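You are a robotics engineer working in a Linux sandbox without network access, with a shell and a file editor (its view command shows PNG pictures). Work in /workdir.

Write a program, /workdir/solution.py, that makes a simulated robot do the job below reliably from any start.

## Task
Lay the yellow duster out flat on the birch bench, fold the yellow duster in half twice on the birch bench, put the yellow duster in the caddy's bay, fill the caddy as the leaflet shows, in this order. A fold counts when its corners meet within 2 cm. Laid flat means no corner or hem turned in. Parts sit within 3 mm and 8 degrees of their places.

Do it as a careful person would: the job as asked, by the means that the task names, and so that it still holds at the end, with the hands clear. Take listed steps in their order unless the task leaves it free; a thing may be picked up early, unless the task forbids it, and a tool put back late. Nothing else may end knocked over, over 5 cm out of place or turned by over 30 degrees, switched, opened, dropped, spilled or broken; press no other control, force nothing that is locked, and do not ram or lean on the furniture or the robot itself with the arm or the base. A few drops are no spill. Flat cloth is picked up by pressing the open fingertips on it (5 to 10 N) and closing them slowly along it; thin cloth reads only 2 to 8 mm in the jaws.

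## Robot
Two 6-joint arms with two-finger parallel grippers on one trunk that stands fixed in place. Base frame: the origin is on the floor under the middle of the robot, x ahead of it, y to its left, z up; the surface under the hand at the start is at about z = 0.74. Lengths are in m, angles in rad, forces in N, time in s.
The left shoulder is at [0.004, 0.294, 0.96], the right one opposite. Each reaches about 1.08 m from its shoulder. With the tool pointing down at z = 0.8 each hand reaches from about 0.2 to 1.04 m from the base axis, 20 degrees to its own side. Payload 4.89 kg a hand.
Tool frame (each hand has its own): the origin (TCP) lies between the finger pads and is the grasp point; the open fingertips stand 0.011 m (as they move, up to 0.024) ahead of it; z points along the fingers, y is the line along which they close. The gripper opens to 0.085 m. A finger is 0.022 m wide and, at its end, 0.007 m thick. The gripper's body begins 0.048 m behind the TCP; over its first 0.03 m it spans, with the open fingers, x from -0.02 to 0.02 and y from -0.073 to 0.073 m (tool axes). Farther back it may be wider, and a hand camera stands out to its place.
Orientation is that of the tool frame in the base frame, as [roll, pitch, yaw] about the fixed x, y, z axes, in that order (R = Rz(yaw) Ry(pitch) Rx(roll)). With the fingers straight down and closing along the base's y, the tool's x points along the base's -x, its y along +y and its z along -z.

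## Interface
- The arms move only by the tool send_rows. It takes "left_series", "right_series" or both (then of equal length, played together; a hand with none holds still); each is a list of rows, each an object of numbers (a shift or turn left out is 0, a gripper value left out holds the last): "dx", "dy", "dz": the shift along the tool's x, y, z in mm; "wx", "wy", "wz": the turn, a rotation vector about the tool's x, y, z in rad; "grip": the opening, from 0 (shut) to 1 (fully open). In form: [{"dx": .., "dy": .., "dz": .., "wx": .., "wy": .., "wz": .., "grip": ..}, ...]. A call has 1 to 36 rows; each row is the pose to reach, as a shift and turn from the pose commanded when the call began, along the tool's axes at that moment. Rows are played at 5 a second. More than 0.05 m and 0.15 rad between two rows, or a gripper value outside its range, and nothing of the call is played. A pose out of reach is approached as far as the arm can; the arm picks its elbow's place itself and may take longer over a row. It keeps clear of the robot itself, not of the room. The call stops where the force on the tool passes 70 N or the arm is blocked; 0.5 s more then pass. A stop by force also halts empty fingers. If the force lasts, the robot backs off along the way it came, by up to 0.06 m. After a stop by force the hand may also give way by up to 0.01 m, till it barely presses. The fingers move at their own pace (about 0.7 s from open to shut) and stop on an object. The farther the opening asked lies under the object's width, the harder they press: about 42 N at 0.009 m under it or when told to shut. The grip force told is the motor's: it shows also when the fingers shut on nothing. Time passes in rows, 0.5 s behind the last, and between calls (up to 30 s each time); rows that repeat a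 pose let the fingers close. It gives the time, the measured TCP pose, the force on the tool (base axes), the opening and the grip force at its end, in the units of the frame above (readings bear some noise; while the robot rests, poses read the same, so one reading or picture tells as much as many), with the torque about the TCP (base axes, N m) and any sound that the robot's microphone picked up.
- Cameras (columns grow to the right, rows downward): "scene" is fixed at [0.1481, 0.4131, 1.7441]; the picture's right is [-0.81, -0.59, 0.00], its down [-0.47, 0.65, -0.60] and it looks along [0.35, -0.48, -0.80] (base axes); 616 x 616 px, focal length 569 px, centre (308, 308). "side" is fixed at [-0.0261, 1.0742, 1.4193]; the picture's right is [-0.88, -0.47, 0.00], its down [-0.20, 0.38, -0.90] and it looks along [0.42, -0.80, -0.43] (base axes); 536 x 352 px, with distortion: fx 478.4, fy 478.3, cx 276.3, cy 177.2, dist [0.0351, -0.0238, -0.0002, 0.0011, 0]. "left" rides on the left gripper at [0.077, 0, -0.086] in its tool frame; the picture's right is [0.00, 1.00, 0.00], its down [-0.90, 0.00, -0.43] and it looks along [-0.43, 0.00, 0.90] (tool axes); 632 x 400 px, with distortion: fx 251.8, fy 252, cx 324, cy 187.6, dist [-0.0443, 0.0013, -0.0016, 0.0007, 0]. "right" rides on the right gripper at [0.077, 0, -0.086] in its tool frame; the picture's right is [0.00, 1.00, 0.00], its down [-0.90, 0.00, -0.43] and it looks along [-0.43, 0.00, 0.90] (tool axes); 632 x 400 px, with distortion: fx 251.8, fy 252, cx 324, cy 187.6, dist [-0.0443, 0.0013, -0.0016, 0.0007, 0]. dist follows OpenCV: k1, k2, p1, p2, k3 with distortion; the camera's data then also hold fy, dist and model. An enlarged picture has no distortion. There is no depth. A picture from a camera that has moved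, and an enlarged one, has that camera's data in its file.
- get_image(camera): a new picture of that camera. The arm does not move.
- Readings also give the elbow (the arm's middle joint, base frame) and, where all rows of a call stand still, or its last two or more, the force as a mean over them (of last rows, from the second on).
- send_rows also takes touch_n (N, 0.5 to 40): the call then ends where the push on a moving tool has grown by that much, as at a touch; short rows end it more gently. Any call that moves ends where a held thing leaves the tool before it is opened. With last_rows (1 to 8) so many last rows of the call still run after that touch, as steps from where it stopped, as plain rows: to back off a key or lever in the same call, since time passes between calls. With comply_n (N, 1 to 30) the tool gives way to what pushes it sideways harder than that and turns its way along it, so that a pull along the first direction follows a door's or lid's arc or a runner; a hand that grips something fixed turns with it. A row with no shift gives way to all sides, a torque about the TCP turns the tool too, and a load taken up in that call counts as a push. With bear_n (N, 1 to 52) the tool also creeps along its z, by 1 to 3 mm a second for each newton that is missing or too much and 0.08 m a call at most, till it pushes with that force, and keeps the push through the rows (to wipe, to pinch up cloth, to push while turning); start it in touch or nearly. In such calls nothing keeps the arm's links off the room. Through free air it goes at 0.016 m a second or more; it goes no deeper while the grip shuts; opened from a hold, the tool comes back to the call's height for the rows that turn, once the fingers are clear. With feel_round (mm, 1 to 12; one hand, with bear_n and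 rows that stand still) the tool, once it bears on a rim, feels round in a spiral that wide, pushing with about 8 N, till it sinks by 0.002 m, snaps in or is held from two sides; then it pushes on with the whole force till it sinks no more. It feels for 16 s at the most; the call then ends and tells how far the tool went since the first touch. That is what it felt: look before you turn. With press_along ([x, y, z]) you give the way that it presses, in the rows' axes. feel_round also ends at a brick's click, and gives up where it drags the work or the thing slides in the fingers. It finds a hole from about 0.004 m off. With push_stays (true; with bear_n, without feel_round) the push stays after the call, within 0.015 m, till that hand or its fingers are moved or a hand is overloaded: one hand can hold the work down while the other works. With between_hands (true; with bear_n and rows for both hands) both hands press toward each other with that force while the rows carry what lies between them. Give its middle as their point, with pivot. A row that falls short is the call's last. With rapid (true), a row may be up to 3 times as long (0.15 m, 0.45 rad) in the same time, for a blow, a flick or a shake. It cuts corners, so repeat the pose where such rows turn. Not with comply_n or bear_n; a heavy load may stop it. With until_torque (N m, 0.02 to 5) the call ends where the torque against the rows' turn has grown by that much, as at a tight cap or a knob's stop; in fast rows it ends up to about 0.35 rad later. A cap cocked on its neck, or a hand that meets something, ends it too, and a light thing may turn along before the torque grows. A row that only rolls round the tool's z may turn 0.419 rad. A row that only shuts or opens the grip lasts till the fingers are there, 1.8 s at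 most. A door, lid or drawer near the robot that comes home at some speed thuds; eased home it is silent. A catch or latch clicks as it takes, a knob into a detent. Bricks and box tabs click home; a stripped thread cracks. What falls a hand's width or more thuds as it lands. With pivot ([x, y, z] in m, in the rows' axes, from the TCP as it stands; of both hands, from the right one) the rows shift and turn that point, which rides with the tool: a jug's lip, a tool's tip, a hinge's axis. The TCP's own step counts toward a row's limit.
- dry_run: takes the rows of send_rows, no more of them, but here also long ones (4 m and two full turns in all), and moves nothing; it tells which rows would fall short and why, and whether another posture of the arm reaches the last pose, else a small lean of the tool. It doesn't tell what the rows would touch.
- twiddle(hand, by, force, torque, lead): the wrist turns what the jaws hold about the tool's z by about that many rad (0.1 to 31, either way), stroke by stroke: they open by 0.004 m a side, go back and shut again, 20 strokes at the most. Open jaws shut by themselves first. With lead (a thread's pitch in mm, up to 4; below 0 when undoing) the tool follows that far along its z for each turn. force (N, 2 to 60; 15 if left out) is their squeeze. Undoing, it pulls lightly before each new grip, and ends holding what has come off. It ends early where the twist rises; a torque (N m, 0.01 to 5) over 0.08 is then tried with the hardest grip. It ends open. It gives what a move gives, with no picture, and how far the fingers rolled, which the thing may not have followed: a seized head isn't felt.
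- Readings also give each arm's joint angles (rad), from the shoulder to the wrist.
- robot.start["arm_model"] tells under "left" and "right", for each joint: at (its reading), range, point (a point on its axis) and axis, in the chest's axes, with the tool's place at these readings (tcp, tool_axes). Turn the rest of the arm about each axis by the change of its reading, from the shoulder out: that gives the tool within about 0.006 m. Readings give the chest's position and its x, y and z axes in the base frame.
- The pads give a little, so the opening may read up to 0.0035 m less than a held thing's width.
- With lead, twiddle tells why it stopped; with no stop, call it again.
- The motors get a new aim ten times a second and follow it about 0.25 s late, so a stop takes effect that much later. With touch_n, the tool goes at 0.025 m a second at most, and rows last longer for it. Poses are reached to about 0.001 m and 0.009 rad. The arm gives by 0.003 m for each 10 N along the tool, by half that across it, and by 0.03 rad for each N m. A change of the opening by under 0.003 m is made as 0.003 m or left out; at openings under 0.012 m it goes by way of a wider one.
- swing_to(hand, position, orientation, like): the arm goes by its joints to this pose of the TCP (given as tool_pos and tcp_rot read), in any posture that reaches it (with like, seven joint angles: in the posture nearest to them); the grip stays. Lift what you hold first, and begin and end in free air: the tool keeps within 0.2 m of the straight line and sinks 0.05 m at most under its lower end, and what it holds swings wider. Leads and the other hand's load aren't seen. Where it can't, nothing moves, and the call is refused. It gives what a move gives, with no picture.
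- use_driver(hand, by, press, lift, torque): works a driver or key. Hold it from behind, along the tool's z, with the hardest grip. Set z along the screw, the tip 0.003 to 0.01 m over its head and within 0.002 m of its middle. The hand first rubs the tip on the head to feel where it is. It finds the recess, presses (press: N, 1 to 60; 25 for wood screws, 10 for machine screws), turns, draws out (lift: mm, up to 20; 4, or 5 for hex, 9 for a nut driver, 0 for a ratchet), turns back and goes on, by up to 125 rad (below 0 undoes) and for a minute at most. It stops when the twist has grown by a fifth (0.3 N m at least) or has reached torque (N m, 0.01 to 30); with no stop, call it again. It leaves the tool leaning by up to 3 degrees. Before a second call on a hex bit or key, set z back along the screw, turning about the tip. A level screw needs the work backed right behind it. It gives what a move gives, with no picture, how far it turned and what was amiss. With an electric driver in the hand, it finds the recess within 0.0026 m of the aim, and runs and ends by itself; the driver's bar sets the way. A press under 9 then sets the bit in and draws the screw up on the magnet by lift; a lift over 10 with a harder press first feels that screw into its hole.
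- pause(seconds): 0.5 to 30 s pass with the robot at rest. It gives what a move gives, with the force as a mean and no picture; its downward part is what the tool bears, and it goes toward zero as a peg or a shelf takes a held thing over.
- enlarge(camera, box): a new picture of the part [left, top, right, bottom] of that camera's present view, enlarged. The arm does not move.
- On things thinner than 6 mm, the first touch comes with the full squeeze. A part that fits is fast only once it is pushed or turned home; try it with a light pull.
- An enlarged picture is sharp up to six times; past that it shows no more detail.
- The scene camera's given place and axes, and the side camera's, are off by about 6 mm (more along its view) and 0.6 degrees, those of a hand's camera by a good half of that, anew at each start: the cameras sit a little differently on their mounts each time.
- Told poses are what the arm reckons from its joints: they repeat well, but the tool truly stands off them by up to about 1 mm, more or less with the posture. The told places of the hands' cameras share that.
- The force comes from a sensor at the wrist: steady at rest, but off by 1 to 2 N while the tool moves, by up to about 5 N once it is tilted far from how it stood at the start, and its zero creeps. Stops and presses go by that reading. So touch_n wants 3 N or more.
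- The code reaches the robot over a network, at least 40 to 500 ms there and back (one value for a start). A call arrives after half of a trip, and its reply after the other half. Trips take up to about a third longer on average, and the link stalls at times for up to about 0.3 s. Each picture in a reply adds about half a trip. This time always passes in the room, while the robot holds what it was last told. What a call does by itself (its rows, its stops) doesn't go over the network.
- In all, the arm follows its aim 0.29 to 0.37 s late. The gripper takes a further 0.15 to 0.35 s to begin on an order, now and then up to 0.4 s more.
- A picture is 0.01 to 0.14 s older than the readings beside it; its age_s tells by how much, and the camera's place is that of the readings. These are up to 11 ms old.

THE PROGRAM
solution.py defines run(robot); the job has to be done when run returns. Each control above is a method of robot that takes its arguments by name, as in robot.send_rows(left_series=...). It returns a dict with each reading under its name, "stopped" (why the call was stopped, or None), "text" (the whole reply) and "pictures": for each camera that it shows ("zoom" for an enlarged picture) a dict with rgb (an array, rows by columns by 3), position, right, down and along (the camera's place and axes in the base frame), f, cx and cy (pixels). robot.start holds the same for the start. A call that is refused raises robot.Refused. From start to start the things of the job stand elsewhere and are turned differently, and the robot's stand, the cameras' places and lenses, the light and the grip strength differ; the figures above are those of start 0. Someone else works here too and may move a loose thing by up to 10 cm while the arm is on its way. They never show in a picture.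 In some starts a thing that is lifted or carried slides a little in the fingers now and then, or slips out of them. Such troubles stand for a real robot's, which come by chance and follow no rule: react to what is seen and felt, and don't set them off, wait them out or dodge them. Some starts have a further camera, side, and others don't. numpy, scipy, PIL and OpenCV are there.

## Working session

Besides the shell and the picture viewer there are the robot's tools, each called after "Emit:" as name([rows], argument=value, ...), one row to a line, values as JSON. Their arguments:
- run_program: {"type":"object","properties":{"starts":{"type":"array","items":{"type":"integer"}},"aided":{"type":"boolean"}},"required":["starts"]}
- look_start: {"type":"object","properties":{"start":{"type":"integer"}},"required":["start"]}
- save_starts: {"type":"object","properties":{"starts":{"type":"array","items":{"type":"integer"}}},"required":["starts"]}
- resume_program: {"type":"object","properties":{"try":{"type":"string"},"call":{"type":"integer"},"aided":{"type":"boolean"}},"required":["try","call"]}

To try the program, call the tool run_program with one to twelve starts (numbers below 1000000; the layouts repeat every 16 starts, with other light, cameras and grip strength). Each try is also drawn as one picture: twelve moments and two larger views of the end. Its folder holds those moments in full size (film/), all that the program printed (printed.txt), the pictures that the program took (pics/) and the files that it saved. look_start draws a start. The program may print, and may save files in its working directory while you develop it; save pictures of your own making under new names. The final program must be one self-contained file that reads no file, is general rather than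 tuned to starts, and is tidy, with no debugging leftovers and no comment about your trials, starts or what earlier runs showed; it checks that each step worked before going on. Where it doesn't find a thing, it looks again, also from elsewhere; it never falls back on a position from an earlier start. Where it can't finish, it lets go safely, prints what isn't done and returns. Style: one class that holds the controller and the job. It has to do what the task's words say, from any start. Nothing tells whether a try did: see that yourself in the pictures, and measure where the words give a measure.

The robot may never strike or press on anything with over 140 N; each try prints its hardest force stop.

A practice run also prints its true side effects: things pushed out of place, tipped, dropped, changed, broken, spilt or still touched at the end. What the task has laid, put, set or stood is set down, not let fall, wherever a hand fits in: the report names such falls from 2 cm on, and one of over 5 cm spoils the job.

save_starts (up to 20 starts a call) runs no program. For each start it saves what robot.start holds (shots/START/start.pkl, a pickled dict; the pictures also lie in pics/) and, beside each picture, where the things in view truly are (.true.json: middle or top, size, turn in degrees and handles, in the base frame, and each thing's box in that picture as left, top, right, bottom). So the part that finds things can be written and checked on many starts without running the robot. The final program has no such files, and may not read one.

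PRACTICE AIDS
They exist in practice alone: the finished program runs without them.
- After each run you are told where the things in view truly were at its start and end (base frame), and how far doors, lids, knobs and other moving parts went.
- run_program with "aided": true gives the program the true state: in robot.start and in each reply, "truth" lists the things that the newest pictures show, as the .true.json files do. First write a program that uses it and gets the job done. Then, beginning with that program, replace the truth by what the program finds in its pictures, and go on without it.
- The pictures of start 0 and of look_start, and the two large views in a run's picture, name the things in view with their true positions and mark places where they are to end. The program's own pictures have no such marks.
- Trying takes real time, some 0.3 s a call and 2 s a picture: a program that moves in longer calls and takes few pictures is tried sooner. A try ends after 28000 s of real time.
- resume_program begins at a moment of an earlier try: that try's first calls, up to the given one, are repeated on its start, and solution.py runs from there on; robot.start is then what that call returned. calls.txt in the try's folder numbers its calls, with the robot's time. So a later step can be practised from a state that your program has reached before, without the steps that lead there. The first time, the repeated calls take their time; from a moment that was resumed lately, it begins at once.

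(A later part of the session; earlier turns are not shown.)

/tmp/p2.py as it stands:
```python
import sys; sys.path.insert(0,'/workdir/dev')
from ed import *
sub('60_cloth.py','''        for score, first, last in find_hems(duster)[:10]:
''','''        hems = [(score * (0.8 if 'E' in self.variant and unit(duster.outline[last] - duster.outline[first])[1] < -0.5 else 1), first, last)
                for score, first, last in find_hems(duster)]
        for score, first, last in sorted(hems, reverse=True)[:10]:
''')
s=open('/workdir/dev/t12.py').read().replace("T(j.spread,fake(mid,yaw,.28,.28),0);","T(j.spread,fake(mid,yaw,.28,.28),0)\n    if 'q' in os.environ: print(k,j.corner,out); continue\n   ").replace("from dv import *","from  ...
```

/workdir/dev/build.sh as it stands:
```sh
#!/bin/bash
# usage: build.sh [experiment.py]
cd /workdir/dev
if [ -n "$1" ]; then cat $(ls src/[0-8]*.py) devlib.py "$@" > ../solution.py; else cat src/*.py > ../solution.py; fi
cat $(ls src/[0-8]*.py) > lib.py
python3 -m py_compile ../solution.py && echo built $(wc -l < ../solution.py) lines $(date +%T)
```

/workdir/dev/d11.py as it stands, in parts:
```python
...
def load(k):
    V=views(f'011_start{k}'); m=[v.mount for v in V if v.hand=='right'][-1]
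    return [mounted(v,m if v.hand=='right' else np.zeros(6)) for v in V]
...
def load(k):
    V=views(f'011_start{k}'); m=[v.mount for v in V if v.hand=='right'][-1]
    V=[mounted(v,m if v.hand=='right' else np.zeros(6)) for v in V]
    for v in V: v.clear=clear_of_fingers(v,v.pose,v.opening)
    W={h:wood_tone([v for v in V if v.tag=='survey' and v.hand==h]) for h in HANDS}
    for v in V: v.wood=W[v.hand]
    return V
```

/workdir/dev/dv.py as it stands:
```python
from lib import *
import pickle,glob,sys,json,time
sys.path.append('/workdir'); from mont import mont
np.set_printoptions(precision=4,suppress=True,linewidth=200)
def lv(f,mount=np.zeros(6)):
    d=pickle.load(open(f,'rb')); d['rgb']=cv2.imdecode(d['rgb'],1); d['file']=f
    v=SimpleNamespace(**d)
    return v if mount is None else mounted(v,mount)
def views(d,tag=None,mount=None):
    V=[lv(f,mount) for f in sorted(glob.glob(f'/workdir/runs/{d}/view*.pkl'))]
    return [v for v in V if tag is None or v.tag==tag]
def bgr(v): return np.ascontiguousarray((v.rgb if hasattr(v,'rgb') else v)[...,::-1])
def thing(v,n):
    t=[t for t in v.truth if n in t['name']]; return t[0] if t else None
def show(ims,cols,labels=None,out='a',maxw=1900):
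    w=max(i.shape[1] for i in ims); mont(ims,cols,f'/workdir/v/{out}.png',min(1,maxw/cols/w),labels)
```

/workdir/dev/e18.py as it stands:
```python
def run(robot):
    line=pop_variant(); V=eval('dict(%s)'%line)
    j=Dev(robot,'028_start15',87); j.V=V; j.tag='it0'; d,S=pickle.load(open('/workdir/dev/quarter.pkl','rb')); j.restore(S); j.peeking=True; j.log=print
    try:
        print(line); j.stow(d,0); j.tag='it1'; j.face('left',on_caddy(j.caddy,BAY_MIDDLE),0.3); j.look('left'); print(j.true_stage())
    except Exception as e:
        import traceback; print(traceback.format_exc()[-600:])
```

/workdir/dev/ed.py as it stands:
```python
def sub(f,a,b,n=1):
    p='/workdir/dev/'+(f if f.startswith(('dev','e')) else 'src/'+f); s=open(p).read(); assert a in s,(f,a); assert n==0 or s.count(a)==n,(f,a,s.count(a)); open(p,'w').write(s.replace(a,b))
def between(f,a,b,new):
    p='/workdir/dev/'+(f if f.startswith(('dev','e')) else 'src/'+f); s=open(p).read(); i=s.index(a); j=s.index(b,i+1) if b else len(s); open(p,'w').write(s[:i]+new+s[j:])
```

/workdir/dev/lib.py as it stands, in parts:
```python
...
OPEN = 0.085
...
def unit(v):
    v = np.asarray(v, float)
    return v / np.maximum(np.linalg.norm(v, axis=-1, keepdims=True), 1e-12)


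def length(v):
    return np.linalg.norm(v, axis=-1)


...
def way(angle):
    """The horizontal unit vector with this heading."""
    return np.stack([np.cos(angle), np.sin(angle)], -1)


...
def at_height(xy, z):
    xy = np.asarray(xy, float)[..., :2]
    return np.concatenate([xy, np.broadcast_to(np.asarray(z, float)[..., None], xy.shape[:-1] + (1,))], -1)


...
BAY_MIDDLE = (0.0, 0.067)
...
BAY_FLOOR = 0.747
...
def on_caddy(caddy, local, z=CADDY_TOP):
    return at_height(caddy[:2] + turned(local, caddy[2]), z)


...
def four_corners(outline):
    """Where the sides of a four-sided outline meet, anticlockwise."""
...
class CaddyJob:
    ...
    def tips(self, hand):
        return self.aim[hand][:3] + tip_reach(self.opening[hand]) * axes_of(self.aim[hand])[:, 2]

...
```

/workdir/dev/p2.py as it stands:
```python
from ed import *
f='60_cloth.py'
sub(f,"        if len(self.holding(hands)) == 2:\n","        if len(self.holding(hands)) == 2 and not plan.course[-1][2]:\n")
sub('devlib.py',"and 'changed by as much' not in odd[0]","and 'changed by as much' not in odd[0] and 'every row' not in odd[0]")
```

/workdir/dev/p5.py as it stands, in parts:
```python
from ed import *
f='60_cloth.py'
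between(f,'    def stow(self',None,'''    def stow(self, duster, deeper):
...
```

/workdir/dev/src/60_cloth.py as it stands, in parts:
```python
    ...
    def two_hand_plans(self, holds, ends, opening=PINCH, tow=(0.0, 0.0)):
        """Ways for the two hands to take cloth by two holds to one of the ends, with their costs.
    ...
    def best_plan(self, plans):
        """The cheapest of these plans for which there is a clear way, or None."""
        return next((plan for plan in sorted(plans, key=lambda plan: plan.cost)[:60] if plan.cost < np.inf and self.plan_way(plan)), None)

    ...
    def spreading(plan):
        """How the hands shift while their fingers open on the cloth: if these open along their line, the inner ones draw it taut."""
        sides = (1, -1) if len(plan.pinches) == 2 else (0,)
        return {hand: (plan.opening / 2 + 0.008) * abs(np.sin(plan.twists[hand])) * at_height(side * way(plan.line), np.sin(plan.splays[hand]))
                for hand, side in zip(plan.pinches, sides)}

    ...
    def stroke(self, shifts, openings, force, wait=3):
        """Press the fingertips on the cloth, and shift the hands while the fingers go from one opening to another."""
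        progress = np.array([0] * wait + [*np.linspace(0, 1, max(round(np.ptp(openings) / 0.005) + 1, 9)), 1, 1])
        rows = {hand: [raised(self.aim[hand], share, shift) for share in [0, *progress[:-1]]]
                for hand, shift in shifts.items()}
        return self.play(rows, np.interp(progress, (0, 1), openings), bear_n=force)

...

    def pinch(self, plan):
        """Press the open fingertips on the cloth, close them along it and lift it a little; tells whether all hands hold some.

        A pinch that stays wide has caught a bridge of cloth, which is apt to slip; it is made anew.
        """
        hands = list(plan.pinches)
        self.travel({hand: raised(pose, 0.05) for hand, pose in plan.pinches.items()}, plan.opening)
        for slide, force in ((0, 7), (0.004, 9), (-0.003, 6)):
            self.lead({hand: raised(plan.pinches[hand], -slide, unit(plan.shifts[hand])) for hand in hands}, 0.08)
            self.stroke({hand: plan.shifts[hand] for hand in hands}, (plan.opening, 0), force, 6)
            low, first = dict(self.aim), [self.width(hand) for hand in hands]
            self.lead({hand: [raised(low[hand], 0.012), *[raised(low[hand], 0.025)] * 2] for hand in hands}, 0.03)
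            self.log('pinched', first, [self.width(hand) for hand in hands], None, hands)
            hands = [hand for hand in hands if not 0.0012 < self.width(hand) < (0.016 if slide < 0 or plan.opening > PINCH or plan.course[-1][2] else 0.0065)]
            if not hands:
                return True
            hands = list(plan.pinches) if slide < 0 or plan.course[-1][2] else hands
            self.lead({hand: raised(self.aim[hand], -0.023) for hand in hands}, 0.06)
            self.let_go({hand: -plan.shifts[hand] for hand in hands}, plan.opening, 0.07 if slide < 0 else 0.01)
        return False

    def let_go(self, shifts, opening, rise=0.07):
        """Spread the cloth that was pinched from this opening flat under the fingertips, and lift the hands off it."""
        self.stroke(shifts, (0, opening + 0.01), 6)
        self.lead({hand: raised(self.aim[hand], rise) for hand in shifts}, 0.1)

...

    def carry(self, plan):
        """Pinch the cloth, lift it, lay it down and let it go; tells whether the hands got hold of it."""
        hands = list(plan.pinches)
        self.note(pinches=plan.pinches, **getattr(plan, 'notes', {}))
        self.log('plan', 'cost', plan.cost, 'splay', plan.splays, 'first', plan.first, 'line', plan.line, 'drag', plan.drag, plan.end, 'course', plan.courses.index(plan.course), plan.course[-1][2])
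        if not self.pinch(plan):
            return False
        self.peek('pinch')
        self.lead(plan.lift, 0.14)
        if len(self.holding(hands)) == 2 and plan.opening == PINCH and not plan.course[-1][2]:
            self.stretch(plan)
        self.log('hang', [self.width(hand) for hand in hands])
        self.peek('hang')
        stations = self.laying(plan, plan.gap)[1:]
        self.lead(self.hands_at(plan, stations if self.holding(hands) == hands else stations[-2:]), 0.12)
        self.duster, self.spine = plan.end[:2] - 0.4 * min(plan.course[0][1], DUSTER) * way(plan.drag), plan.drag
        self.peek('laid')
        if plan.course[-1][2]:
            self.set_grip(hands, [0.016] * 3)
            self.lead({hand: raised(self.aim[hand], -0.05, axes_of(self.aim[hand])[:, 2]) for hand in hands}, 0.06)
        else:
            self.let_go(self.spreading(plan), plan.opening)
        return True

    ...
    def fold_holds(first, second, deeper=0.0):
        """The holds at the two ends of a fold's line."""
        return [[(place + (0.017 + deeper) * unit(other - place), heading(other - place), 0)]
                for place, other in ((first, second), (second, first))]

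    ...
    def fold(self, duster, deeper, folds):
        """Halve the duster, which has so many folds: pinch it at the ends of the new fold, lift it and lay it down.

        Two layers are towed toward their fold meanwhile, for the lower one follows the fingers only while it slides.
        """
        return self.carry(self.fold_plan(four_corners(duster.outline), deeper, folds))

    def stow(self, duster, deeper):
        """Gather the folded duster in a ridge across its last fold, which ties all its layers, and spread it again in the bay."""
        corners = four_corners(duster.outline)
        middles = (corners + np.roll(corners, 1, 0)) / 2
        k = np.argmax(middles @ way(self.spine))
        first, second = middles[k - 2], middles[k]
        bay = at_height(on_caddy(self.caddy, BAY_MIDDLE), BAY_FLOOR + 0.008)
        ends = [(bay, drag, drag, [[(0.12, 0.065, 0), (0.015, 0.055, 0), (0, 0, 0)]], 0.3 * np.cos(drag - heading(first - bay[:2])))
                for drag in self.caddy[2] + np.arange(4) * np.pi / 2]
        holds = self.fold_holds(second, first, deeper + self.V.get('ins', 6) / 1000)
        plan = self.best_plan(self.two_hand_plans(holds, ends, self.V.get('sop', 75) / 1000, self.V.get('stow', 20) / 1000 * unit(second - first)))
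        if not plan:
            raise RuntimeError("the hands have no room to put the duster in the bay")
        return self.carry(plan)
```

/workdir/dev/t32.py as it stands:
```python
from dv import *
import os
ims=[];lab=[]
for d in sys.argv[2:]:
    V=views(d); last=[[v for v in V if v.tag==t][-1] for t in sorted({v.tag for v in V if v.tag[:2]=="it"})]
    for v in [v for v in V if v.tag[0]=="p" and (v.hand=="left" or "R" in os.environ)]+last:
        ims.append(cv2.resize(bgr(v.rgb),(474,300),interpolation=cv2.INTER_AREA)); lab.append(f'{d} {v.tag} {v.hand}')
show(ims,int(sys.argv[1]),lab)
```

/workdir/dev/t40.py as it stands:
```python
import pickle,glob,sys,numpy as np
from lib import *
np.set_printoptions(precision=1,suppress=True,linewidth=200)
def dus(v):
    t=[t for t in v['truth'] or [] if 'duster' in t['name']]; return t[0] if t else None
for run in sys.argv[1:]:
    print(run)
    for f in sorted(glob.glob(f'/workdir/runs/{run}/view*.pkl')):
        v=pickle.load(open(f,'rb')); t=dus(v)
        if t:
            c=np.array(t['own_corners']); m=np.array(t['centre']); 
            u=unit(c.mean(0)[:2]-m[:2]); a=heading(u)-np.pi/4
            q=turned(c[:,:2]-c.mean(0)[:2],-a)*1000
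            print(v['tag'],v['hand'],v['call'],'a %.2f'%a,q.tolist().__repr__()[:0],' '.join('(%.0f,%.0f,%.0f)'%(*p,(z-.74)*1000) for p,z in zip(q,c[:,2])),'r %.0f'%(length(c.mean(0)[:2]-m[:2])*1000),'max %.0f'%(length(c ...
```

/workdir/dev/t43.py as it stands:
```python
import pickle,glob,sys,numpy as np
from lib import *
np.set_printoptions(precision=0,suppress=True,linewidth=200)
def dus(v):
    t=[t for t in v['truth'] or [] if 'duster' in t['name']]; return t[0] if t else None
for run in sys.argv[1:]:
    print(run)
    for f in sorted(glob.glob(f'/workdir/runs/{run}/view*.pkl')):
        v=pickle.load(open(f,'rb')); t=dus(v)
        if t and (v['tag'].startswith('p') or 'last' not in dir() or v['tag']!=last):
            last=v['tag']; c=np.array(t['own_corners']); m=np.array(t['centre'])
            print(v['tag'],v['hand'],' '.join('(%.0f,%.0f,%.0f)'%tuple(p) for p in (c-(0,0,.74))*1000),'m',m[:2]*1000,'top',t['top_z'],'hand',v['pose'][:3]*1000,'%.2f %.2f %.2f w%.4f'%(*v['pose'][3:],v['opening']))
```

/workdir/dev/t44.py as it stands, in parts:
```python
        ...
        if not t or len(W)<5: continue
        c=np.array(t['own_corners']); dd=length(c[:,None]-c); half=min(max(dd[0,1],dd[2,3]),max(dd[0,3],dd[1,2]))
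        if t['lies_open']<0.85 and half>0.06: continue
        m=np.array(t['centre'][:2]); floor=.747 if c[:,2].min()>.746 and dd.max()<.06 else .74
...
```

```bash
cd /workdir/dev; cat > t45.py <<'E'
import pickle,sys,numpy as np
from lib import *
np.set_printoptions(precision=0,suppress=True,linewidth=200)
R=[]
for d,tag,t,o,th,cells,h in pickle.load(open(sys.argv[1],'rb')):
    c=np.array(t['own_corners']); dd=length(c[:,None]-c); half=min(max(dd[0,1],dd[2,3]),max(dd[0,3],dd[1,2]))
    q=four_corners(o); gap=length(o[:,None]-q).min(0); tips=o[length(o[:,None]-q).argmin(0)]
    sides=length(q-np.roll(q,1,0)); 
    tg=length(c[:,None,:2]-q).min(0)
    hc=[np.percentile(h[length(cells-p)<.03],75) for p in tips]
    R.append((len(cells)*1e-6/.275**2,'%s %s open %.2f area %.3f sides %s gap %s hc %s h90,99 %s'%(d[2:],tag,t['lies_open'],len(cells)*1e-6/.275**2,sides*1000,gap*1000,np.array(hc)*1000,np.percentile(h,(90,99))*1000)+
      (' TRUE gap %s cz %s top %.0f dd %.0f/%.0f'%(tg*1000,(c[length(c[:,None,:2]-q).argmin(0),2]-.74)*1000,(t['top_z']-.74)*1000,np.subtract(*length(tips[:2]-tips[2:]))*1000,np.subtract(*length(np.subtract(*c[length(c[:,None,:2]-q).argmin(0)].reshape(2,2,3))))*1000) if half>.06 else ' half %.0f quarter %.0f top %.0f'%(half*1000,dd.max()*1000,(t['top_z']-.74)*1000))))
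for a,l in sorted(R,reverse=True):
    if a>.93 or a<.6: print(l.replace('.]',']').replace('. ',' ').replace('start',''))
E
python3 t45.py feat1.pkl
```

```text
7_3 it4 open 0.99 area 0.990 sides [276 275 271 272] gap [2 2 3 9] hc [3 2 3 7] h90,99 [3 6] TRUE gap [2 1 3 7] cz [3 1 1 1] top 9 dd 16/15
7_10 it7 open 0.99 area 0.987 sides [273 274 267 273] gap [2 9 3 1] hc [4 6 3 5] h90,99 [3 6] TRUE gap [4 9 3 1] cz [ 1  1  4 10] top 10 dd 10/14
8_5 it3 open 0.98 area 0.987 sides [272 269 276 272] gap [8 5 2 3] hc [7 4 1 3] h90,99 [ 4 27] TRUE gap [7 6 3 6] cz [1 6 1 1] top 9 dd -8/-2
8_3 it4 open 0.98 area 0.987 sides [273 275 270 269] gap [1 6 1 4] hc [2 3 1 4] h90,99 [2 4] TRUE gap [4 6 4 5] cz [2 1 1 1] top 7 dd 1/0
8_13 it3 open 0.98 area 0.984 sides [270 273 272 272] gap [1 2 1 3] hc [4 1 3 2] h90,99 [2 5] TRUE gap [4 3 1 3] cz [1 1 4 1] top 7 dd 8/8
8_1 it5 open 0.98 area 0.983 sides [275 272 269 271] gap [2 3 3 1] hc [4 3 4 6] h90,99 [3 5] TRUE gap [4 3 6 3] cz [1 1 1 1] top 7 dd 2/3
8_1 it4 open 0.97 area 0.983 sides [273 274 269 273] gap [3 6 6 5] hc [3 3 3 8] h90,99 [3 6] TRUE gap [5 6 6 1] cz [1 1 1 1] top 10 dd 4/5
8_5 it8 open 0.98 area 0.981 sides [271 273 273 267] gap [1 4 2 3] hc [4 3 1 3] h90,99 [3 6] TRUE gap [4 4 4 6] cz [3 3 2 1] top 7 dd 4/4
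8_13 it2 open 0.98 area 0.980 sides [270 274 273 269] gap [3 3 0 3] hc [1 2 2 3] h90,99 [3 6] TRUE gap [1 3 5 4] cz [1 4 1 1] top 7 dd -1/2
8_2 it5 open 0.97 area 0.980 sides [272 270 270 273] gap [2 6 3 3] hc [3 3 2 5] h90,99 [3 5] TRUE gap [7 5 2 5] cz [1 1 1 1] top 7 dd 1/2
8_14 it4 open 0.97 area 0.978 sides [274 273 268 269] gap [8 2 3 2] hc [3 4 4 4] h90,99 [3 5] TRUE gap [10  2  1  4] cz [9 6 1 1] top 9 dd -13/-17
8_0 it4 open 0.98 area 0.977 sides [272 265 272 274] gap [2 5 3 3] hc [4 7 1 6] h90,99 [4 7] TRUE gap [3 2 4 3] cz [5 2 1 3] top 9 dd 6/7
8_4 it3 open 0.97 area 0.977 sides [268 274 273 269] gap [3 4 2 7] hc [3 3 2 5] h90,99 [2 8] TRUE gap [1 4 4 8] cz [1 7 2 1] top 11 dd 7/9
8_15 it7 open 0.98 area 0.977 sides [273 269 268 273] gap [3 4 4 0] hc [53  4  3 20] h90,99 [ 3 50] TRUE gap [4 6 2 3] cz [2 8 1 7] top 9 dd 6/13
8_7 it3 open 0.98 area 0.976 sides [272 270 270 269] gap [4 5 1 5] hc [48  3  2  3] h90,99 [ 3 40] TRUE gap [6 5 4 9] cz [2 1 1 1] top 9 dd 4/6
8_2 it4 open 0.97 area 0.975 sides [276 275 264 271] gap [ 0 22  3  3] hc [4 7 3 5] h90,99 [4 7] TRUE gap [ 4 12  3  3] cz [1 1 1 1] top 12 dd 12/6
7_4 it5 open 0.97 area 0.972 sides [263 280 273 269] gap [ 3 11  4  1] hc [1 5 5 6] h90,99 [3 7] TRUE gap [ 3 10  4 10] cz [1 7 3 3] top 14 dd 24/21
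8_15 it2 open 0.97 area 0.972 sides [269 272 269 268] gap [6 3 3 2] hc [26  3  2  3] h90,99 [ 4 50] TRUE gap [10  6  1  3] cz [4 2 1 1] top 12 dd -8/-9
8_4 it2 open 0.97 area 0.972 sides [265 275 272 270] gap [1 8 3 8] hc [3 5 4 5] h90,99 [ 3 11] TRUE gap [ 3  8  5 14] cz [ 1 10  3  1] top 13 dd 15/15
8_5 it7 open 0.97 area 0.971 sides [273 270 268 270] gap [1 7 3 6] hc [5 4 3 4] h90,99 [4 7] TRUE gap [4 8 3 6] cz [3 4 1 1] top 8 dd 3/3
8_3 it8 open 0.96 area 0.971 sides [272 256 274 279] gap [7 3 2 5] hc [11  1  3  2] h90,99 [3 8] TRUE gap [16  3  3  1] cz [2 1 4 1] top 12 dd -14/-13
8_3 it3 open 0.97 area 0.969 sides [275 271 268 268] gap [7 9 1 6] hc [51  3  1  4] h90,99 [ 3 10] TRUE gap [6 8 3 5] cz [6 1 1 1] top 12 dd -8/-9
8_8 it4 open 0.97 area 0.969 sides [269 268 269 271] gap [3 4 5 4] hc [50  4 49 16] h90,99 [ 4 53] TRUE gap [7 3 7 7] cz [3 1 1 1] top 7 dd -1/2
8_0 it3 open 0.97 area 0.965 sides [268 264 273 275] gap [1 9 6 6] hc [4 8 1 7] h90,99 [ 4 10] TRUE gap [4 5 5 6] cz [6 1 1 3] top 12 dd 6/10
7_14 it5 open 0.96 area 0.964 sides [274 270 272 260] gap [8 7 5 0] hc [5 2 7 4] h90,99 [4 8] TRUE gap [ 8  9 10  8] cz [8 1 1 3] top 10 dd -7/-22
8_8 it3 open 0.95 area 0.964 sides [268 272 265 271] gap [ 3  8 11  1] hc [53  5 48  5] h90,99 [ 5 52] TRUE gap [5 8 9 4] cz [3 1 1 1] top 10 dd -11/-7
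8_13 it8 open 0.97 area 0.961 sides [265 268 276 269] gap [11  2  5  5] hc [7 3 2 5] h90,99 [4 9] TRUE gap [ 8  3  5 12] cz [1 4 4 1] top 11 dd 9/4
8_14 it3 open 0.95 area 0.961 sides [265 274 269 270] gap [11  5  8  2] hc [ 5  5  4 10] h90,99 [4 7] TRUE gap [13  6  4  4] cz [12  9  1  3] top 13 dd -17/-19
8_7 it2 open 0.97 area 0.955 sides [268 264 274 267] gap [12  7  4  5] hc [48  4  1  3] h90,99 [ 4 45] TRUE gap [11  6  3 11] cz [1 1 1 1] top 11 dd -1/1
8_13 it7 open 0.95 area 0.954 sides [272 266 269 270] gap [14  4  6  6] hc [8 3 2 3] h90,99 [ 3 10] TRUE gap [12  3  6 11] cz [1 3 5 2] top 12 dd 2/-1
8_3 it7 open 0.95 area 0.954 sides [262 265 277 274] gap [10  5  7  1] hc [45  2  4 10] h90,99 [ 5 17] TRUE gap [14  4  8  6] cz [7 1 6 7] top 18 dd -11/-16
8_3 it9 open 0.95 area 0.953 sides [253 273 280 275] gap [12 13  4  6] hc [12  8  1 12] h90,99 [ 4 14] TRUE gap [35 12  3 10] cz [1 7 1 4] top 15 dd -11/-30
8_15 it6 open 0.94 area 0.946 sides [255 270 272 274] gap [ 8 12  9  5] hc [24 10  4 27] h90,99 [ 5 48] TRUE gap [ 7 13  7 11] cz [ 6 11  1  9] top 15 dd 8/14
8_5 it2 open 0.94 area 0.936 sides [253 262 285 268] gap [15 14  2  7] hc [12  5  2  7] h90,99 [ 6 24] TRUE gap [20 17  3  9] cz [1 6 1 1] top 14 dd -27/-18
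8_15 it1 open 0.94 area 0.931 sides [252 274 259 271] gap [14  4  5  1] hc [16  3  2  4] h90,99 [ 7 48] TRUE gap [27 14  3  3] cz [3 1 1 1] top 15 dd -22/-23
8_3 it5 open 0.55 area 0.535 sides [142 287 146 282] gap [ 4 13  7  7] hc [ 3  3 45 20] h90,99 [11 43] half 41 quarter 296 top 22
7_14 it7 open 0.53 area 0.521 sides [130 287 154 278] gap [ 1 28  4  8] hc [11  6  4 14] h90,99 [10 48] half 44 quarter 287 top 22
7_4 it6 open 0.53 area 0.518 sides [133 290 142 274] gap [ 3 18  2  1] hc [10  6  4  3] h90,99 [ 8 15] half 36 quarter 293 top 15
8_13 it9 open 0.53 area 0.513 sides [275 133 288 143] gap [ 1  6 27  0] hc [3 9 4 6] h90,99 [ 7 13] half 42 quarter 284 top 13
7_14 it6 open 0.52 area 0.511 sides [119 293 154 279] gap [ 2 25  2  5] hc [ 3  5  5 22] h90,99 [10 29] half 40 quarter 296 top 22
8_14 it5 open 0.53 area 0.507 sides [275 138 286 135] gap [ 2 13  2  1] hc [10  6  5  4] h90,99 [ 6 10] half 12 quarter 283 top 11
8_4 it4 open 0.52 area 0.505 sides [137 281 137 274] gap [5 5 1 1] hc [4 5 3 8] h90,99 [5 8] half 9 quarter 280 top 11
8_15 it8 open 0.52 area 0.504 sides [275 136 280 136] gap [1 3 7 3] hc [ 3  7  6 11] h90,99 [ 4 39] half 13 quarter 280 top 17
7_3 it5 open 0.52 area 0.504 sides [136 280 136 275] gap [2 6 2 1] hc [3 6 4 2] h90,99 [4 7] half 7 quarter 282 top 10
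7_10 it8 open 0.53 area 0.503 sides [275 136 278 136] gap [0 1 3 0] hc [ 7 10  6  3] h90,99 [ 6 10] half 18 quarter 277 top 13
8_13 it4 open 0.52 area 0.503 sides [271 135 280 137] gap [1 2 4 0] hc [3 4 4 3] h90,99 [5 7] half 9 quarter 281 top 8
8_5 it4 open 0.52 area 0.502 sides [274 136 276 136] gap [1 4 2 2] hc [3 9 3 2] h90,99 [4 9] half 5 quarter 275 top 15
8_1 it6 open 0.51 area 0.502 sides [275 136 274 136] gap [1 1 3 1] hc [2 5 6 5] h90,99 [4 6] half 7 quarter 279 top 7
8_15 it3 open 0.52 area 0.501 sides [274 137 277 135] gap [1 3 2 1] hc [2 3 3 2] h90,99 [3 4] half 5 quarter 275 top 7
8_7 it4 open 0.52 area 0.499 sides [274 136 278 137] gap [11  5  2  3] hc [18  5  3  2] h90,99 [ 6 18] half 13 quarter 277 top 20
8_2 it6 open 0.52 area 0.498 sides [275 135 274 136] gap [1 3 2 2] hc [3 6 4 5] h90,99 [4 6] half 5 quarter 276 top 9
7_14 it8 open 0.50 area 0.487 sides [130 256 157 275] gap [ 4 26  2  7] hc [18  5  6  6] h90,99 [11 42] half 40 quarter 256 top 19
8_0 it6 open 0.50 area 0.486 sides [275 134 272 135] gap [ 1  5 17  2] hc [20  4 38  3] h90,99 [18 40] half 44 quarter 259 top 30
8_8 it5 open 0.49 area 0.486 sides [268 134 277 134] gap [1 2 7 6] hc [ 3  4  6 43] h90,99 [ 7 44] half 11 quarter 278 top 19
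8_0 it7 open 0.49 area 0.478 sides [264 127 275 141] gap [ 1 11  4  3] hc [27  6  3  5] h90,99 [18 43] half 54 quarter 281 top 32
8_5 it9 open 0.49 area 0.476 sides [276 143 276 116] gap [5 1 4 3] hc [ 4  6  4 16] h90,99 [ 9 28] half 7 quarter 278 top 24
8_0 it8 open 0.49 area 0.475 sides [133 259 139 272] gap [9 4 5 4] hc [11  4  4  6] h90,99 [ 8 29] half 19 quarter 271 top 16
8_2 it8 open 0.41 area 0.405 sides [235 155 241 109] gap [25  7  1 28] hc [ 9  4 10 15] h90,99 [15 50] half 52 quarter 240 top 21
8_8 it7 open 0.41 area 0.395 sides [241 176 235  93] gap [40  3  1 26] hc [14  7 20 15] h90,99 [17 52] half 49 quarter 233 top 19
8_2 it7 open 0.36 area 0.351 sides [109 257 242 136] gap [ 1 76  4  3] hc [ 6  6 19  3] h90,99 [23 48] half 16 quarter 167 top 30
8_8 it6 open 0.33 area 0.327 sides [106 251 252 131] gap [ 0 96  3  3] hc [ 6 27 21  4] h90,99 [29 53] half 10 quarter 135 top 34
8_5 it5 open 0.32 area 0.317 sides [210 209 128 132] gap [72  0  2  3] hc [27  6  7 20] h90,99 [25 55] half 17 quarter 106 top 26
8_7 it5 open 0.32 area 0.317 sides [118 209 218 134] gap [ 1 70  1  1] hc [ 4 27 20 10] h90,99 [26 53] half 24 quarter 109 top 28
8_5 it10 open 0.31 area 0.310 sides [123 212 223 128] gap [ 1 78  1  2] hc [10 26 20  9] h90,99 [23 52] half 15 quarter 104 top 26
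8_15 it4 open 0.30 area 0.298 sides [134 156 165 157] gap [ 2 22 18  2] hc [18 27  2  4] h90,99 [21 43] half 30 quarter 78 top 28
7_4 it8 open 0.27 area 0.285 sides [146 158 138 151] gap [18  3  9  7] hc [21 24 18 35] h90,99 [30 41] half 35 quarter 64 top 40
3_15 it2 open 0.28 area 0.279 sides [153 148 153 131] gap [13 10  0  7] hc [10  5 14 17] h90,99 [15 19] half 17 quarter 25 top 26
8_4 it5 open 0.27 area 0.271 sides [153 129 143 163] gap [12 14  3 31] hc [ 6 26 43 36] h90,99 [29 55] half 35 quarter 67 top 43
7_4 it7 open 0.28 area 0.265 sides [139 151 146 135] gap [ 6  6 13 11] hc [ 4  2  3 20] h90,99 [10 45] half 29 quarter 32 top 22
3_15 it1 open 0.27 area 0.265 sides [138 138 138 149] gap [0 2 9 4] hc [13 12  7 14] h90,99 [13 47] half 11 quarter 15 top 15
8_4 it6 open 0.27 area 0.263 sides [156 138 142 135] gap [ 9  6 16  2] hc [14 18  5  9] h90,99 [21 49] half 56 quarter 84 top 35
7_10 it9 open 0.26 area 0.263 sides [143 140 142 136] gap [5 1 3 2] hc [23 14 15 11] h90,99 [19 51] half 9 quarter 16 top 24
7_10 it10 open 0.25 area 0.253 sides [140 143 136 134] gap [18  1  2  1] hc [21 15 14 14] h90,99 [16 25] half 26 quarter 30 top 33
```

```bash
cd /workdir/dev; ls /workdir/runs/033_start15 | head -30; ls *.py | tr '\n' ' '; grep -l "def stow" *.py; grep -n -A24 "def stow" p1.py p2.py 2>/dev/null | cut -c1-220 | head -80; cat e15.py
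```

```text
calls.txt
film
film.png
log.txt
note000.pkl
note011.pkl
pics
printed.txt
solution.py
view001.pkl
view002.pkl
view003.pkl
view004.pkl
view005.pkl
view006.pkl
view007.pkl
view008.pkl
view009.pkl
view010.pkl
view011.pkl
view012.pkl
view013.pkl
view014.pkl
view015.pkl
view016.pkl
view017.pkl
view018.pkl
view019.pkl
view020.pkl
view021.pkl
base.py cal6.py chk_ik.py cl0.py col.py d11.py devlib.py dv.py e1.py e10.py e11.py e12.py e13.py e14.py e15.py e16.py e17.py e18.py e2.py e3.py e4.py e5.py e6.py e7.py e8.py e9.py ed.py lib.py m1.py m2.py p1.py p2.py p3.py p4.py p5.py r1.py r2.py r3.py r4.py room.py s1.py sm.py t1.py t10.py t11.py t12.py t13.py t14.py t15.py t16.py t17.py t18.py t19.py t2.py t20.py t21.py t22.py t23.py t24.py t3.py t30.py t31.py t32.py t33.py t34.py t4.py t40.py t41.py t42.py t43.py t44.py t45.py t5.py t6.py t7.py t8.py t9.py v1.py vc.py vf.py vl.py vl2.py vs.py vz.py lib.py
p1.py
p3.py
p5.py
p1.py:218:    def stow(self, duster, deeper):
p1.py-219-        """Take the folded duster by its last fold, draw it over the bay's rim and lay it in the bay.
p1.py-220-
p1.py-221-        The inner fingers stand still on all its layers, while the outer ones push the fold up against them.
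p1.py-222-        """
p1.py-223-        corners = four_corners(duster.outline)
p1.py-224-        k = np.argmax((corners + np.roll(corners, -1, 0)) @ way(self.spine))
p1.py-225-        first, second, third, fourth = np.roll(corners, -k, 0)
p1.py-226-        outward, depth = unit(first + second - third - fourth), length(first + second - third - fourth) / 2
p1.py-227-        opening = self.V.get('sop', 36) / 1000
p1.py-228-        inset = opening / 2 - self.V.get('out', 8) / 1000 + deeper
p1.py-229-        hang, bay = depth - 0.02, on_caddy(self.caddy, BAY_MIDDLE)[:2]
p1.py-230-        ends = [(at_height(bay + (depth / 2 - 0.02) * way(drag), BAY_FLOOR + 0.012), drag, drag + np.pi / 2,
p1.py-231-                 [[(0.19, hang + 0.03, 0), (0.12, hang - 0.01, 0), (0.06, 0.06, tilt), (0.02, 0.02, tilt), (0, 0, tilt)]], -tilt)
p1.py-232-                for drag in self.caddy[2] + np.arange(4) * np.pi / 2 for tilt in (0.6, 0.3)]
p1.py-233-        holds = self.fold_holds(first - inset * outward, second - inset * outward, 0.005)
p1.py-234-        plan = self.best_plan(self.two_hand_plans(holds, ends, opening, -opening / 2 * outward * self.V.get('pin', 1)))
p1.py-235-        if not plan:
p1.py-236-            raise RuntimeError("the hands have no room to put the duster in the bay")
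p1.py-237-        return self.carry(plan)
p1.py-238-''')
p1.py-239-sub(f,"'drag', plan.drag, plan.end, len(plan.course))","'drag', plan.drag, plan.end, 'course', plan.courses.index(plan.course), plan.course[-1][2])")
p1.py-240-sub('devlib.py','class Dev(CaddyJob):\n','class Dev(CaddyJob):\n    V={}\n')
HALVES={'028_start15':(87,[[0.5143,0.5062],[0.3775,0.5091],[0.3817,0.232],[0.5167,0.232]]),'028_start4':(109,[[0.4347,0.4529],[0.4256,0.1715],[0.5626,0.1734],[0.5712,0.4469]]),'028_start2':(166,[[0.4615,0.447],[0.3268,0.447],[0.3304,0.173],[0.4665,0.1718]])}
def run(robot):
    line=pop_variant(); V=eval('dict(%s)'%line); org=V.get('org','028_start15'); call,corners=HALVES[org]
    j=Dev(robot,org,call); j.V=V; j.peeking=True; j.tag='it0'; j.log('VARIANT',line)
    try:
        j.carry(j.fold_plan(np.array(corners),V.get('deep',0)/1000,1))
        j.tag='it1'; d=j.see_duster(); T=j.shape_log(d,'quarter')
        if T.quarter<0.035:
            j.stow(d,0); j.tag='it2'; d=j.see_duster(); T=j.shape_log(d,'bay')
    except Exception as e:
        import traceback; j.log(traceback.format_exc()[-600:])
```

```bash
cd /workdir/dev; cp -r src src_bak4; cat > p6.py <<'E'
from ed import *
f='60_cloth.py'
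sub(f,'''    def stow(self, duster, deeper):
        """Gather''','''    def stow(self, duster, deeper):
        """Take the folded duster by its last fold, draw it over the bay's rim and lay it in the bay.

        The inner fingers stand still on all its layers, while the outer ones push the fold up against them.
        """
        if self.V.get('ridge'): return self.stow_ridge(duster, deeper)
        corners = four_corners(duster.outline)
        k = np.argmax((corners + np.roll(corners, -1, 0)) @ way(self.spine))
        first, second, third, fourth = np.roll(corners, -k, 0)
        outward, depth = unit(first + second - third - fourth), length(first + second - third - fourth) / 2
        opening = self.V.get('sop', 36) / 1000
        inset = opening / 2 - self.V.get('out', 8) / 1000 + deeper
        hang, bay = depth - 0.02, on_caddy(self.caddy, BAY_MIDDLE)[:2]
        ends = [(at_height(bay + (depth / 2 - 0.02) * way(drag), BAY_FLOOR + 0.012), drag, drag + np.pi / 2,
                 [[(0.19, hang + 0.03, 0), (0.12, hang - 0.01, 0), (0.06, 0.06, tilt), (0.02, 0.02, tilt), (0, 0, tilt)]], -tilt)
                for drag in self.caddy[2] + np.arange(4) * np.pi / 2 for tilt in (0.6, 0.3)]
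        holds = self.fold_holds(first - inset * outward, second - inset * outward, 0.005)
        plan = self.best_plan(self.two_hand_plans(holds, ends, opening, -(opening / 2 + self.V.get('push', 0) / 1000) * outward))
        if not plan:
            raise RuntimeError("the hands have no room to put the duster in the bay")
        return self.carry(plan, self.V.get('sf', 14))

    def stow_ridge(self, duster, deeper):
        """Gather''')
sub(f,'''        if not plan:
            raise RuntimeError("the hands have no room to put the duster in the bay")
        return self.carry(plan)
''','''        if not plan:
            raise RuntimeError("the hands have no room to put the duster in the bay")
        return self.carry(plan, self.V.get('sf', 14))
''')
sub(f,'def pinch(self, plan):','def pinch(self, plan, force):')
sub(f,'for slide, force in ((0, 7), (0.004, 9), (-0.003, 6)):','for slide, more in ((0, 0), (0.004, 2), (-0.003, -1)):')
sub(f,'(plan.opening, 0), force, 6)','(plan.opening, 0), force + more, 6)')
sub(f,'def carry(self, plan):','def carry(self, plan, force=7):')
sub(f,'if not self.pinch(plan):','if not self.pinch(plan, force):')
sub(f,'deeper, folds))\n','deeper, folds), self.V.get("ff", 14) if folds else 7)\n')
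sub('e15.py',"V.get('deep',0)/1000,1))","V.get('deep',0)/1000,1),V.get('ff',14))")
E
python3 p6.py; echo "sf=14" > queue.txt; ./build.sh e18.py
```

```text
built 1849 lines 00:07:15
```

Emit:
resume_program(try="033_start15", call=115, aided=true)

```text
start 15: the program ran to its end; ended at 281 s after 17 calls; force stops 0; side effects: none; picture: runs/043_start15/film.png
truly, at the start (base frame, m): yellow duster middle [0.599, 0.35, 0.756], its own corners [[0.588, 0.31, 0.741], [0.511, 0.343, 0.741], [0.551, 0.268, 0.773], [0.739, 0.335, 0.741]], 29% lying open; birch bench top [0.735, 0.07, 0.74], turned 90.0 degrees; caddy's bay top [0.602, 0.043, 0.747], turned -99.0 degrees; finishing caddy middle [0.536, 0.053, 0.754], turned -99.0 degrees; pine stain bottle middle [0.648, -0.205, 0.783], turned -121.0 degrees; cherry stain bottle middle [0.427, -0.345, 0.783], turned 84.0 degrees; mahogany stain bottle middle [0.4, -0.224, 0.783], turned 73.0 degrees; walnut stain bottle middle [0.562, -0.301, 0.783], turned -120.0 degrees; ebony stain bottle middle [0.549, -0.364, 0.783], turned -178.0 degrees; clear wax jar middle [0.39, -0.279, 0.772], turned -5.0 degrees; dark wax jar middle [0.555, -0.193, 0.772], turned 19.0 degrees; gilt cream jar middle [0.481, -0.27, 0.772], turned -93.0 degrees; stubby wax brush middle [0.622, -0.245, 0.81], turned -93.0 degrees; stubby wax brush middle [0.619, -0.309, 0.81], turned -93.0 degrees; caddy leaflet middle [0.857, 0.058, 0.873], turned -98.0 degrees; stain board middle [0.516, -0.272, 0.756], turned -93.0 degrees
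truly, at the end (base frame, m): yellow duster middle [0.603, 0.044, 0.75], its own corners [[0.539, -0.021, 0.752], [0.522, -0.003, 0.748], [0.516, 0.004, 0.748], [0.538, -0.013, 0.748]], 28% lying open; birch bench top [0.735, 0.07, 0.74], turned 90.0 degrees; caddy's bay top [0.602, 0.043, 0.747], turned -99.0 degrees; finishing caddy middle [0.536, 0.053, 0.754], turned -99.0 degrees; pine stain bottle middle [0.648, -0.205, 0.783], turned -121.0 degrees; cherry stain bottle middle [0.427, -0.345, 0.783], turned 84.0 degrees; mahogany stain bottle middle [0.4, -0.224, 0.783], turned 73.0 degrees; walnut stain bottle middle [0.562, -0.301, 0.783], turned -120.0 degrees; ebony stain bottle middle [0.549, -0.364, 0.783], turned -178.0 degrees; clear wax jar middle [0.39, -0.279, 0.772], turned -5.0 degrees; dark wax jar middle [0.555, -0.193, 0.772], turned 19.0 degrees; gilt cream jar middle [0.481, -0.27, 0.772], turned -93.0 degrees; stubby wax brush middle [0.622, -0.245, 0.81], turned -93.0 degrees; stubby wax brush middle [0.619, -0.309, 0.81], turned -93.0 degrees; caddy leaflet middle [0.857, 0.058, 0.873], turned -98.0 degrees; stain board middle [0.516, -0.272, 0.756], turned -93.0 degrees
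sf=14
plan cost -0.2853162363288912 splay {'left': 0, 'right': 0.25} first 1.7091548654251076 line 1.4249909800263427 drag -0.14580534676855383 [0.6555 0.0357 0.759 ] course 0 0.3
pinched [0.0039, 0.0069] [0.0032, 0.0069] None ['left', 'right']
PEEK pinch l [156. 154. 161. 153.] r [113. 110. 123. 111.] z [8. 1. 1. 4.]
hang [0.0032, 0.0032]
PEEK hang l [159. 166. 167. 156.] r [112. 132. 138. 114.] z [63. 41. 35. 60.]
PEEK laid l [160. 164. 165. 156.] r [109. 126. 133. 110.] z [12.  8.  8.  8.]
namespace(open=0.28, half=np.float64(0.00921954445729289), quarter=np.float64(0.034205262752974155), top=0.768, bay=np.True_, cz=np.float64(0.752))
```

```bash
cd /workdir/dev; python3 t40.py 043_start15; python3 t43.py 043_start15
```

```text
043_start15
ppinchit0 left 6 a -2.98  (-1,2,8) (-5,3,1) (9,-3,1) (-3,-2,4) r 89 max 15
ppinchit0 right 7 a -2.98  (-1,2,8) (-5,3,1) (9,-3,1) (-3,-2,4) r 89 max 15
phangit0 left 9 a -2.49  (12,2,63) (-7,2,41) (-8,-7,35) (3,2,60) r 60 max 35
phangit0 right 10 a -2.48  (12,3,63) (-7,2,41) (-8,-6,35) (3,1,60) r 60 max 35
plaidit0 left 12 a -3.30  (-12,11,12) (7,-4,8) (15,-10,8) (-10,3,8) r 89 max 34
it1 left 17 a -3.31  (-12,11,12) (8,-4,8) (15,-10,8) (-10,3,8) r 91 max 34
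043_start15
ppinchit0 left (399,207,8) (403,207,1) (388,210,1) (400,211,4) m [450. 281.] top 0.777 hand [492. 332. 786.] -1.43 0.00 0.00 w0.0032
ppinchit0 right (399,207,8) (403,207,1) (388,210,1) (400,211,4) m [450. 281.] top 0.777 hand [504. 242. 784.] 1.71 -0.03 0.25 w0.0069
phangit0 left (449,-3,63) (464,9,41) (459,16,35) (456,3,60) m [465.  66.] top 0.928 hand [474. 109. 938.] -1.72 0.00 0.00 w0.0032
phangit0 right (451,-3,63) (466,9,41) (461,16,35) (457,3,60) m [466.  66.] top 0.928 hand [460.  11. 937.] 1.42 0.03 0.25 w0.0032
plaidit0 left (540,-21,12) (523,-3,8) (517,4,8) (539,-13,8) m [602.  44.] top 0.773 hand [669.  81. 782.] -1.72 -0.30 0.04 w0.0032
it1 left (539,-21,12) (522,-3,8) (516,4,8) (538,-13,8) m [603.  44.] top 0.768 hand [662.  44. 970.] -0.01 -0.20 -0.00 w0.0849
```

```bash
cd /workdir/dev; cat > p7.py <<'E'
from ed import *
f='60_cloth.py'
sub(f,'def let_go(self, shifts, opening, rise=0.07):','def let_go(self, shifts, opening, rise=0.07, force=6):')
sub(f,'self.stroke(shifts, (0, opening + 0.01), 6)','self.stroke(shifts, (0, min(opening + (0.01 if force < 8 else self.V.get("more", 4) / 1000), OPEN)), force, 3 if force < 8 else 6)')
sub(f,'self.let_go(self.spreading(plan), plan.opening)','self.let_go(self.spreading(plan), plan.opening, force=force - 1)')
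sub(f,"self.V.get('stow', 20)","self.V.get('stow', 0)")
E
python3 p7.py; echo "ridge=1,sf=16,sop=70" > queue.txt; ./build.sh e18.py
```

```text
built 1849 lines 00:13:17
```

Emit:
resume_program(try="033_start15", call=115, aided=true)

```text
start 15: the program ran to its end; ended at 320 s after 19 calls; force stops 0; side effects: none; picture: runs/044_start15/film.png
truly, at the start (base frame, m): yellow duster middle [0.599, 0.35, 0.756], its own corners [[0.588, 0.31, 0.741], [0.511, 0.343, 0.741], [0.551, 0.268, 0.773], [0.739, 0.335, 0.741]], 29% lying open; birch bench top [0.735, 0.07, 0.74], turned 90.0 degrees; caddy's bay top [0.602, 0.043, 0.747], turned -99.0 degrees; finishing caddy middle [0.536, 0.053, 0.754], turned -99.0 degrees; pine stain bottle middle [0.648, -0.205, 0.783], turned -121.0 degrees; cherry stain bottle middle [0.427, -0.345, 0.783], turned 84.0 degrees; mahogany stain bottle middle [0.4, -0.224, 0.783], turned 73.0 degrees; walnut stain bottle middle [0.562, -0.301, 0.783], turned -120.0 degrees; ebony stain bottle middle [0.549, -0.364, 0.783], turned -178.0 degrees; clear wax jar middle [0.39, -0.279, 0.772], turned -5.0 degrees; dark wax jar middle [0.555, -0.193, 0.772], turned 19.0 degrees; gilt cream jar middle [0.481, -0.27, 0.772], turned -93.0 degrees; stubby wax brush middle [0.622, -0.245, 0.81], turned -93.0 degrees; stubby wax brush middle [0.619, -0.309, 0.81], turned -93.0 degrees; caddy leaflet middle [0.857, 0.058, 0.873], turned -98.0 degrees; stain board middle [0.516, -0.272, 0.756], turned -93.0 degrees
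truly, at the end (base frame, m): yellow duster middle [0.601, 0.06, 0.755], its own corners [[0.665, -0.021, 0.748], [0.563, 0.144, 0.771], [0.621, -0.03, 0.748], [0.636, -0.005, 0.747]], 27% lying open; birch bench top [0.735, 0.07, 0.74], turned 90.0 degrees; caddy's bay top [0.602, 0.043, 0.747], turned -99.0 degrees; finishing caddy middle [0.536, 0.053, 0.754], turned -99.0 degrees; pine stain bottle middle [0.648, -0.205, 0.783], turned -121.0 degrees; cherry stain bottle middle [0.427, -0.345, 0.783], turned 84.0 degrees; mahogany stain bottle middle [0.4, -0.224, 0.783], turned 73.0 degrees; walnut stain bottle middle [0.562, -0.301, 0.783], turned -120.0 degrees; ebony stain bottle middle [0.549, -0.364, 0.783], turned -178.0 degrees; clear wax jar middle [0.39, -0.279, 0.772], turned -5.0 degrees; dark wax jar middle [0.555, -0.193, 0.772], turned 19.0 degrees; gilt cream jar middle [0.481, -0.27, 0.772], turned -93.0 degrees; stubby wax brush middle [0.622, -0.245, 0.81], turned -93.0 degrees; stubby wax brush middle [0.619, -0.309, 0.81], turned -93.0 degrees; caddy leaflet middle [0.857, 0.058, 0.873], turned -98.0 degrees; stain board middle [0.516, -0.272, 0.756], turned -93.0 degrees
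ridge=1,sf=16,sop=70
plan cost 0.5574735884080451 splay {'left': 0.25, 'right': 0.25} first 0.10830048863084152 line 1.424990980026343 drag -1.7166016735634504 [0.6042 0.0432 0.755 ] course 0 0
pinched [0.0087, 0.0124] [0.0053, 0.0115] None ['left', 'right']
PEEK pinch l [108. 105. 115. 104.] r [45. 53. 48. 42.] z [4. 1. 1. 3.]
hang [0.0032, 0.0039]
PEEK hang l [117. 105. 128. 108.] r [42. 85. 46. 42.] z [45.  1. 41. 38.]
PEEK laid l [114.  68. 116.  91.] r [ 42. 153.  20.  13.] z [ 8. 35.  7.  7.]
namespace(open=0.27, half=np.float64(0.18484858668650947), quarter=np.float64(0.19534072796014662), top=0.777, bay=np.True_, cz=np.float64(0.771))
```

```bash
cd /workdir/dev; python3 t40.py 044_start15; python3 t43.py 044_start15; R=1 python3 t32.py 4 044_start15
```

```text
044_start15
ppinchit0 left 7 a -3.23  (1,-1,4) (-9,7,1) (9,-1,1) (-2,-4,3) r 74 max 20
ppinchit0 right 8 a -3.23  (1,-1,4) (-9,7,1) (9,-1,1) (-1,-4,3) r 74 max 21
phangit0 left 10 a -2.35  (-1,19,45) (-15,-32,1) (18,13,41) (-2,1,38) r 59 max 69
phangit0 right 11 a -2.35  (-1,19,45) (-15,-32,1) (18,13,41) (-2,1,38) r 59 max 69
plaidit0 left 13 a -2.43  (5,56,8) (-57,-108,35) (39,31,7) (14,21,7) r 32 max 178
it1 left 19 a -1.87  (28,54,8) (-100,-91,31) (50,15,8) (22,22,7) r 43 max 195
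044_start15
ppinchit0 left (394,234,4) (403,225,1) (386,235,1) (397,237,3) m [452. 280.] top 0.79 hand [503. 286. 784.] 0.11 -0.74 -0.08 w0.0053
ppinchit0 right (394,234,4) (404,225,1) (386,235,1) (397,237,3) m [452. 280.] top 0.79 hand [405. 275. 783.] 0.10 -0.00 -0.00 w0.0115
phangit0 left (632,98,45) (606,144,1) (615,89,41) (620,111,38) m [618. 169.] top 0.847 hand [630. 216. 843.] 1.43 -0.04 -0.25 w0.0032
phangit0 right (632,98,45) (606,144,1) (615,89,41) (620,111,38) m [618. 169.] top 0.847 hand [614. 109. 843.] 1.43 0.04 0.25 w0.0039
plaidit0 left (636,-20,8) (575,145,35) (594,-23,7) (606,1,7) m [605.  58.] top 0.785 hand [613.  98. 782.] 1.43 -0.03 -0.25 w0.0032
it1 left (665,-21,8) (563,144,31) (621,-30,8) (636,-5,7) m [601.  60.] top 0.777 hand [663.  43. 970.] -0.00 -0.20 -0.00 w0.0851
```

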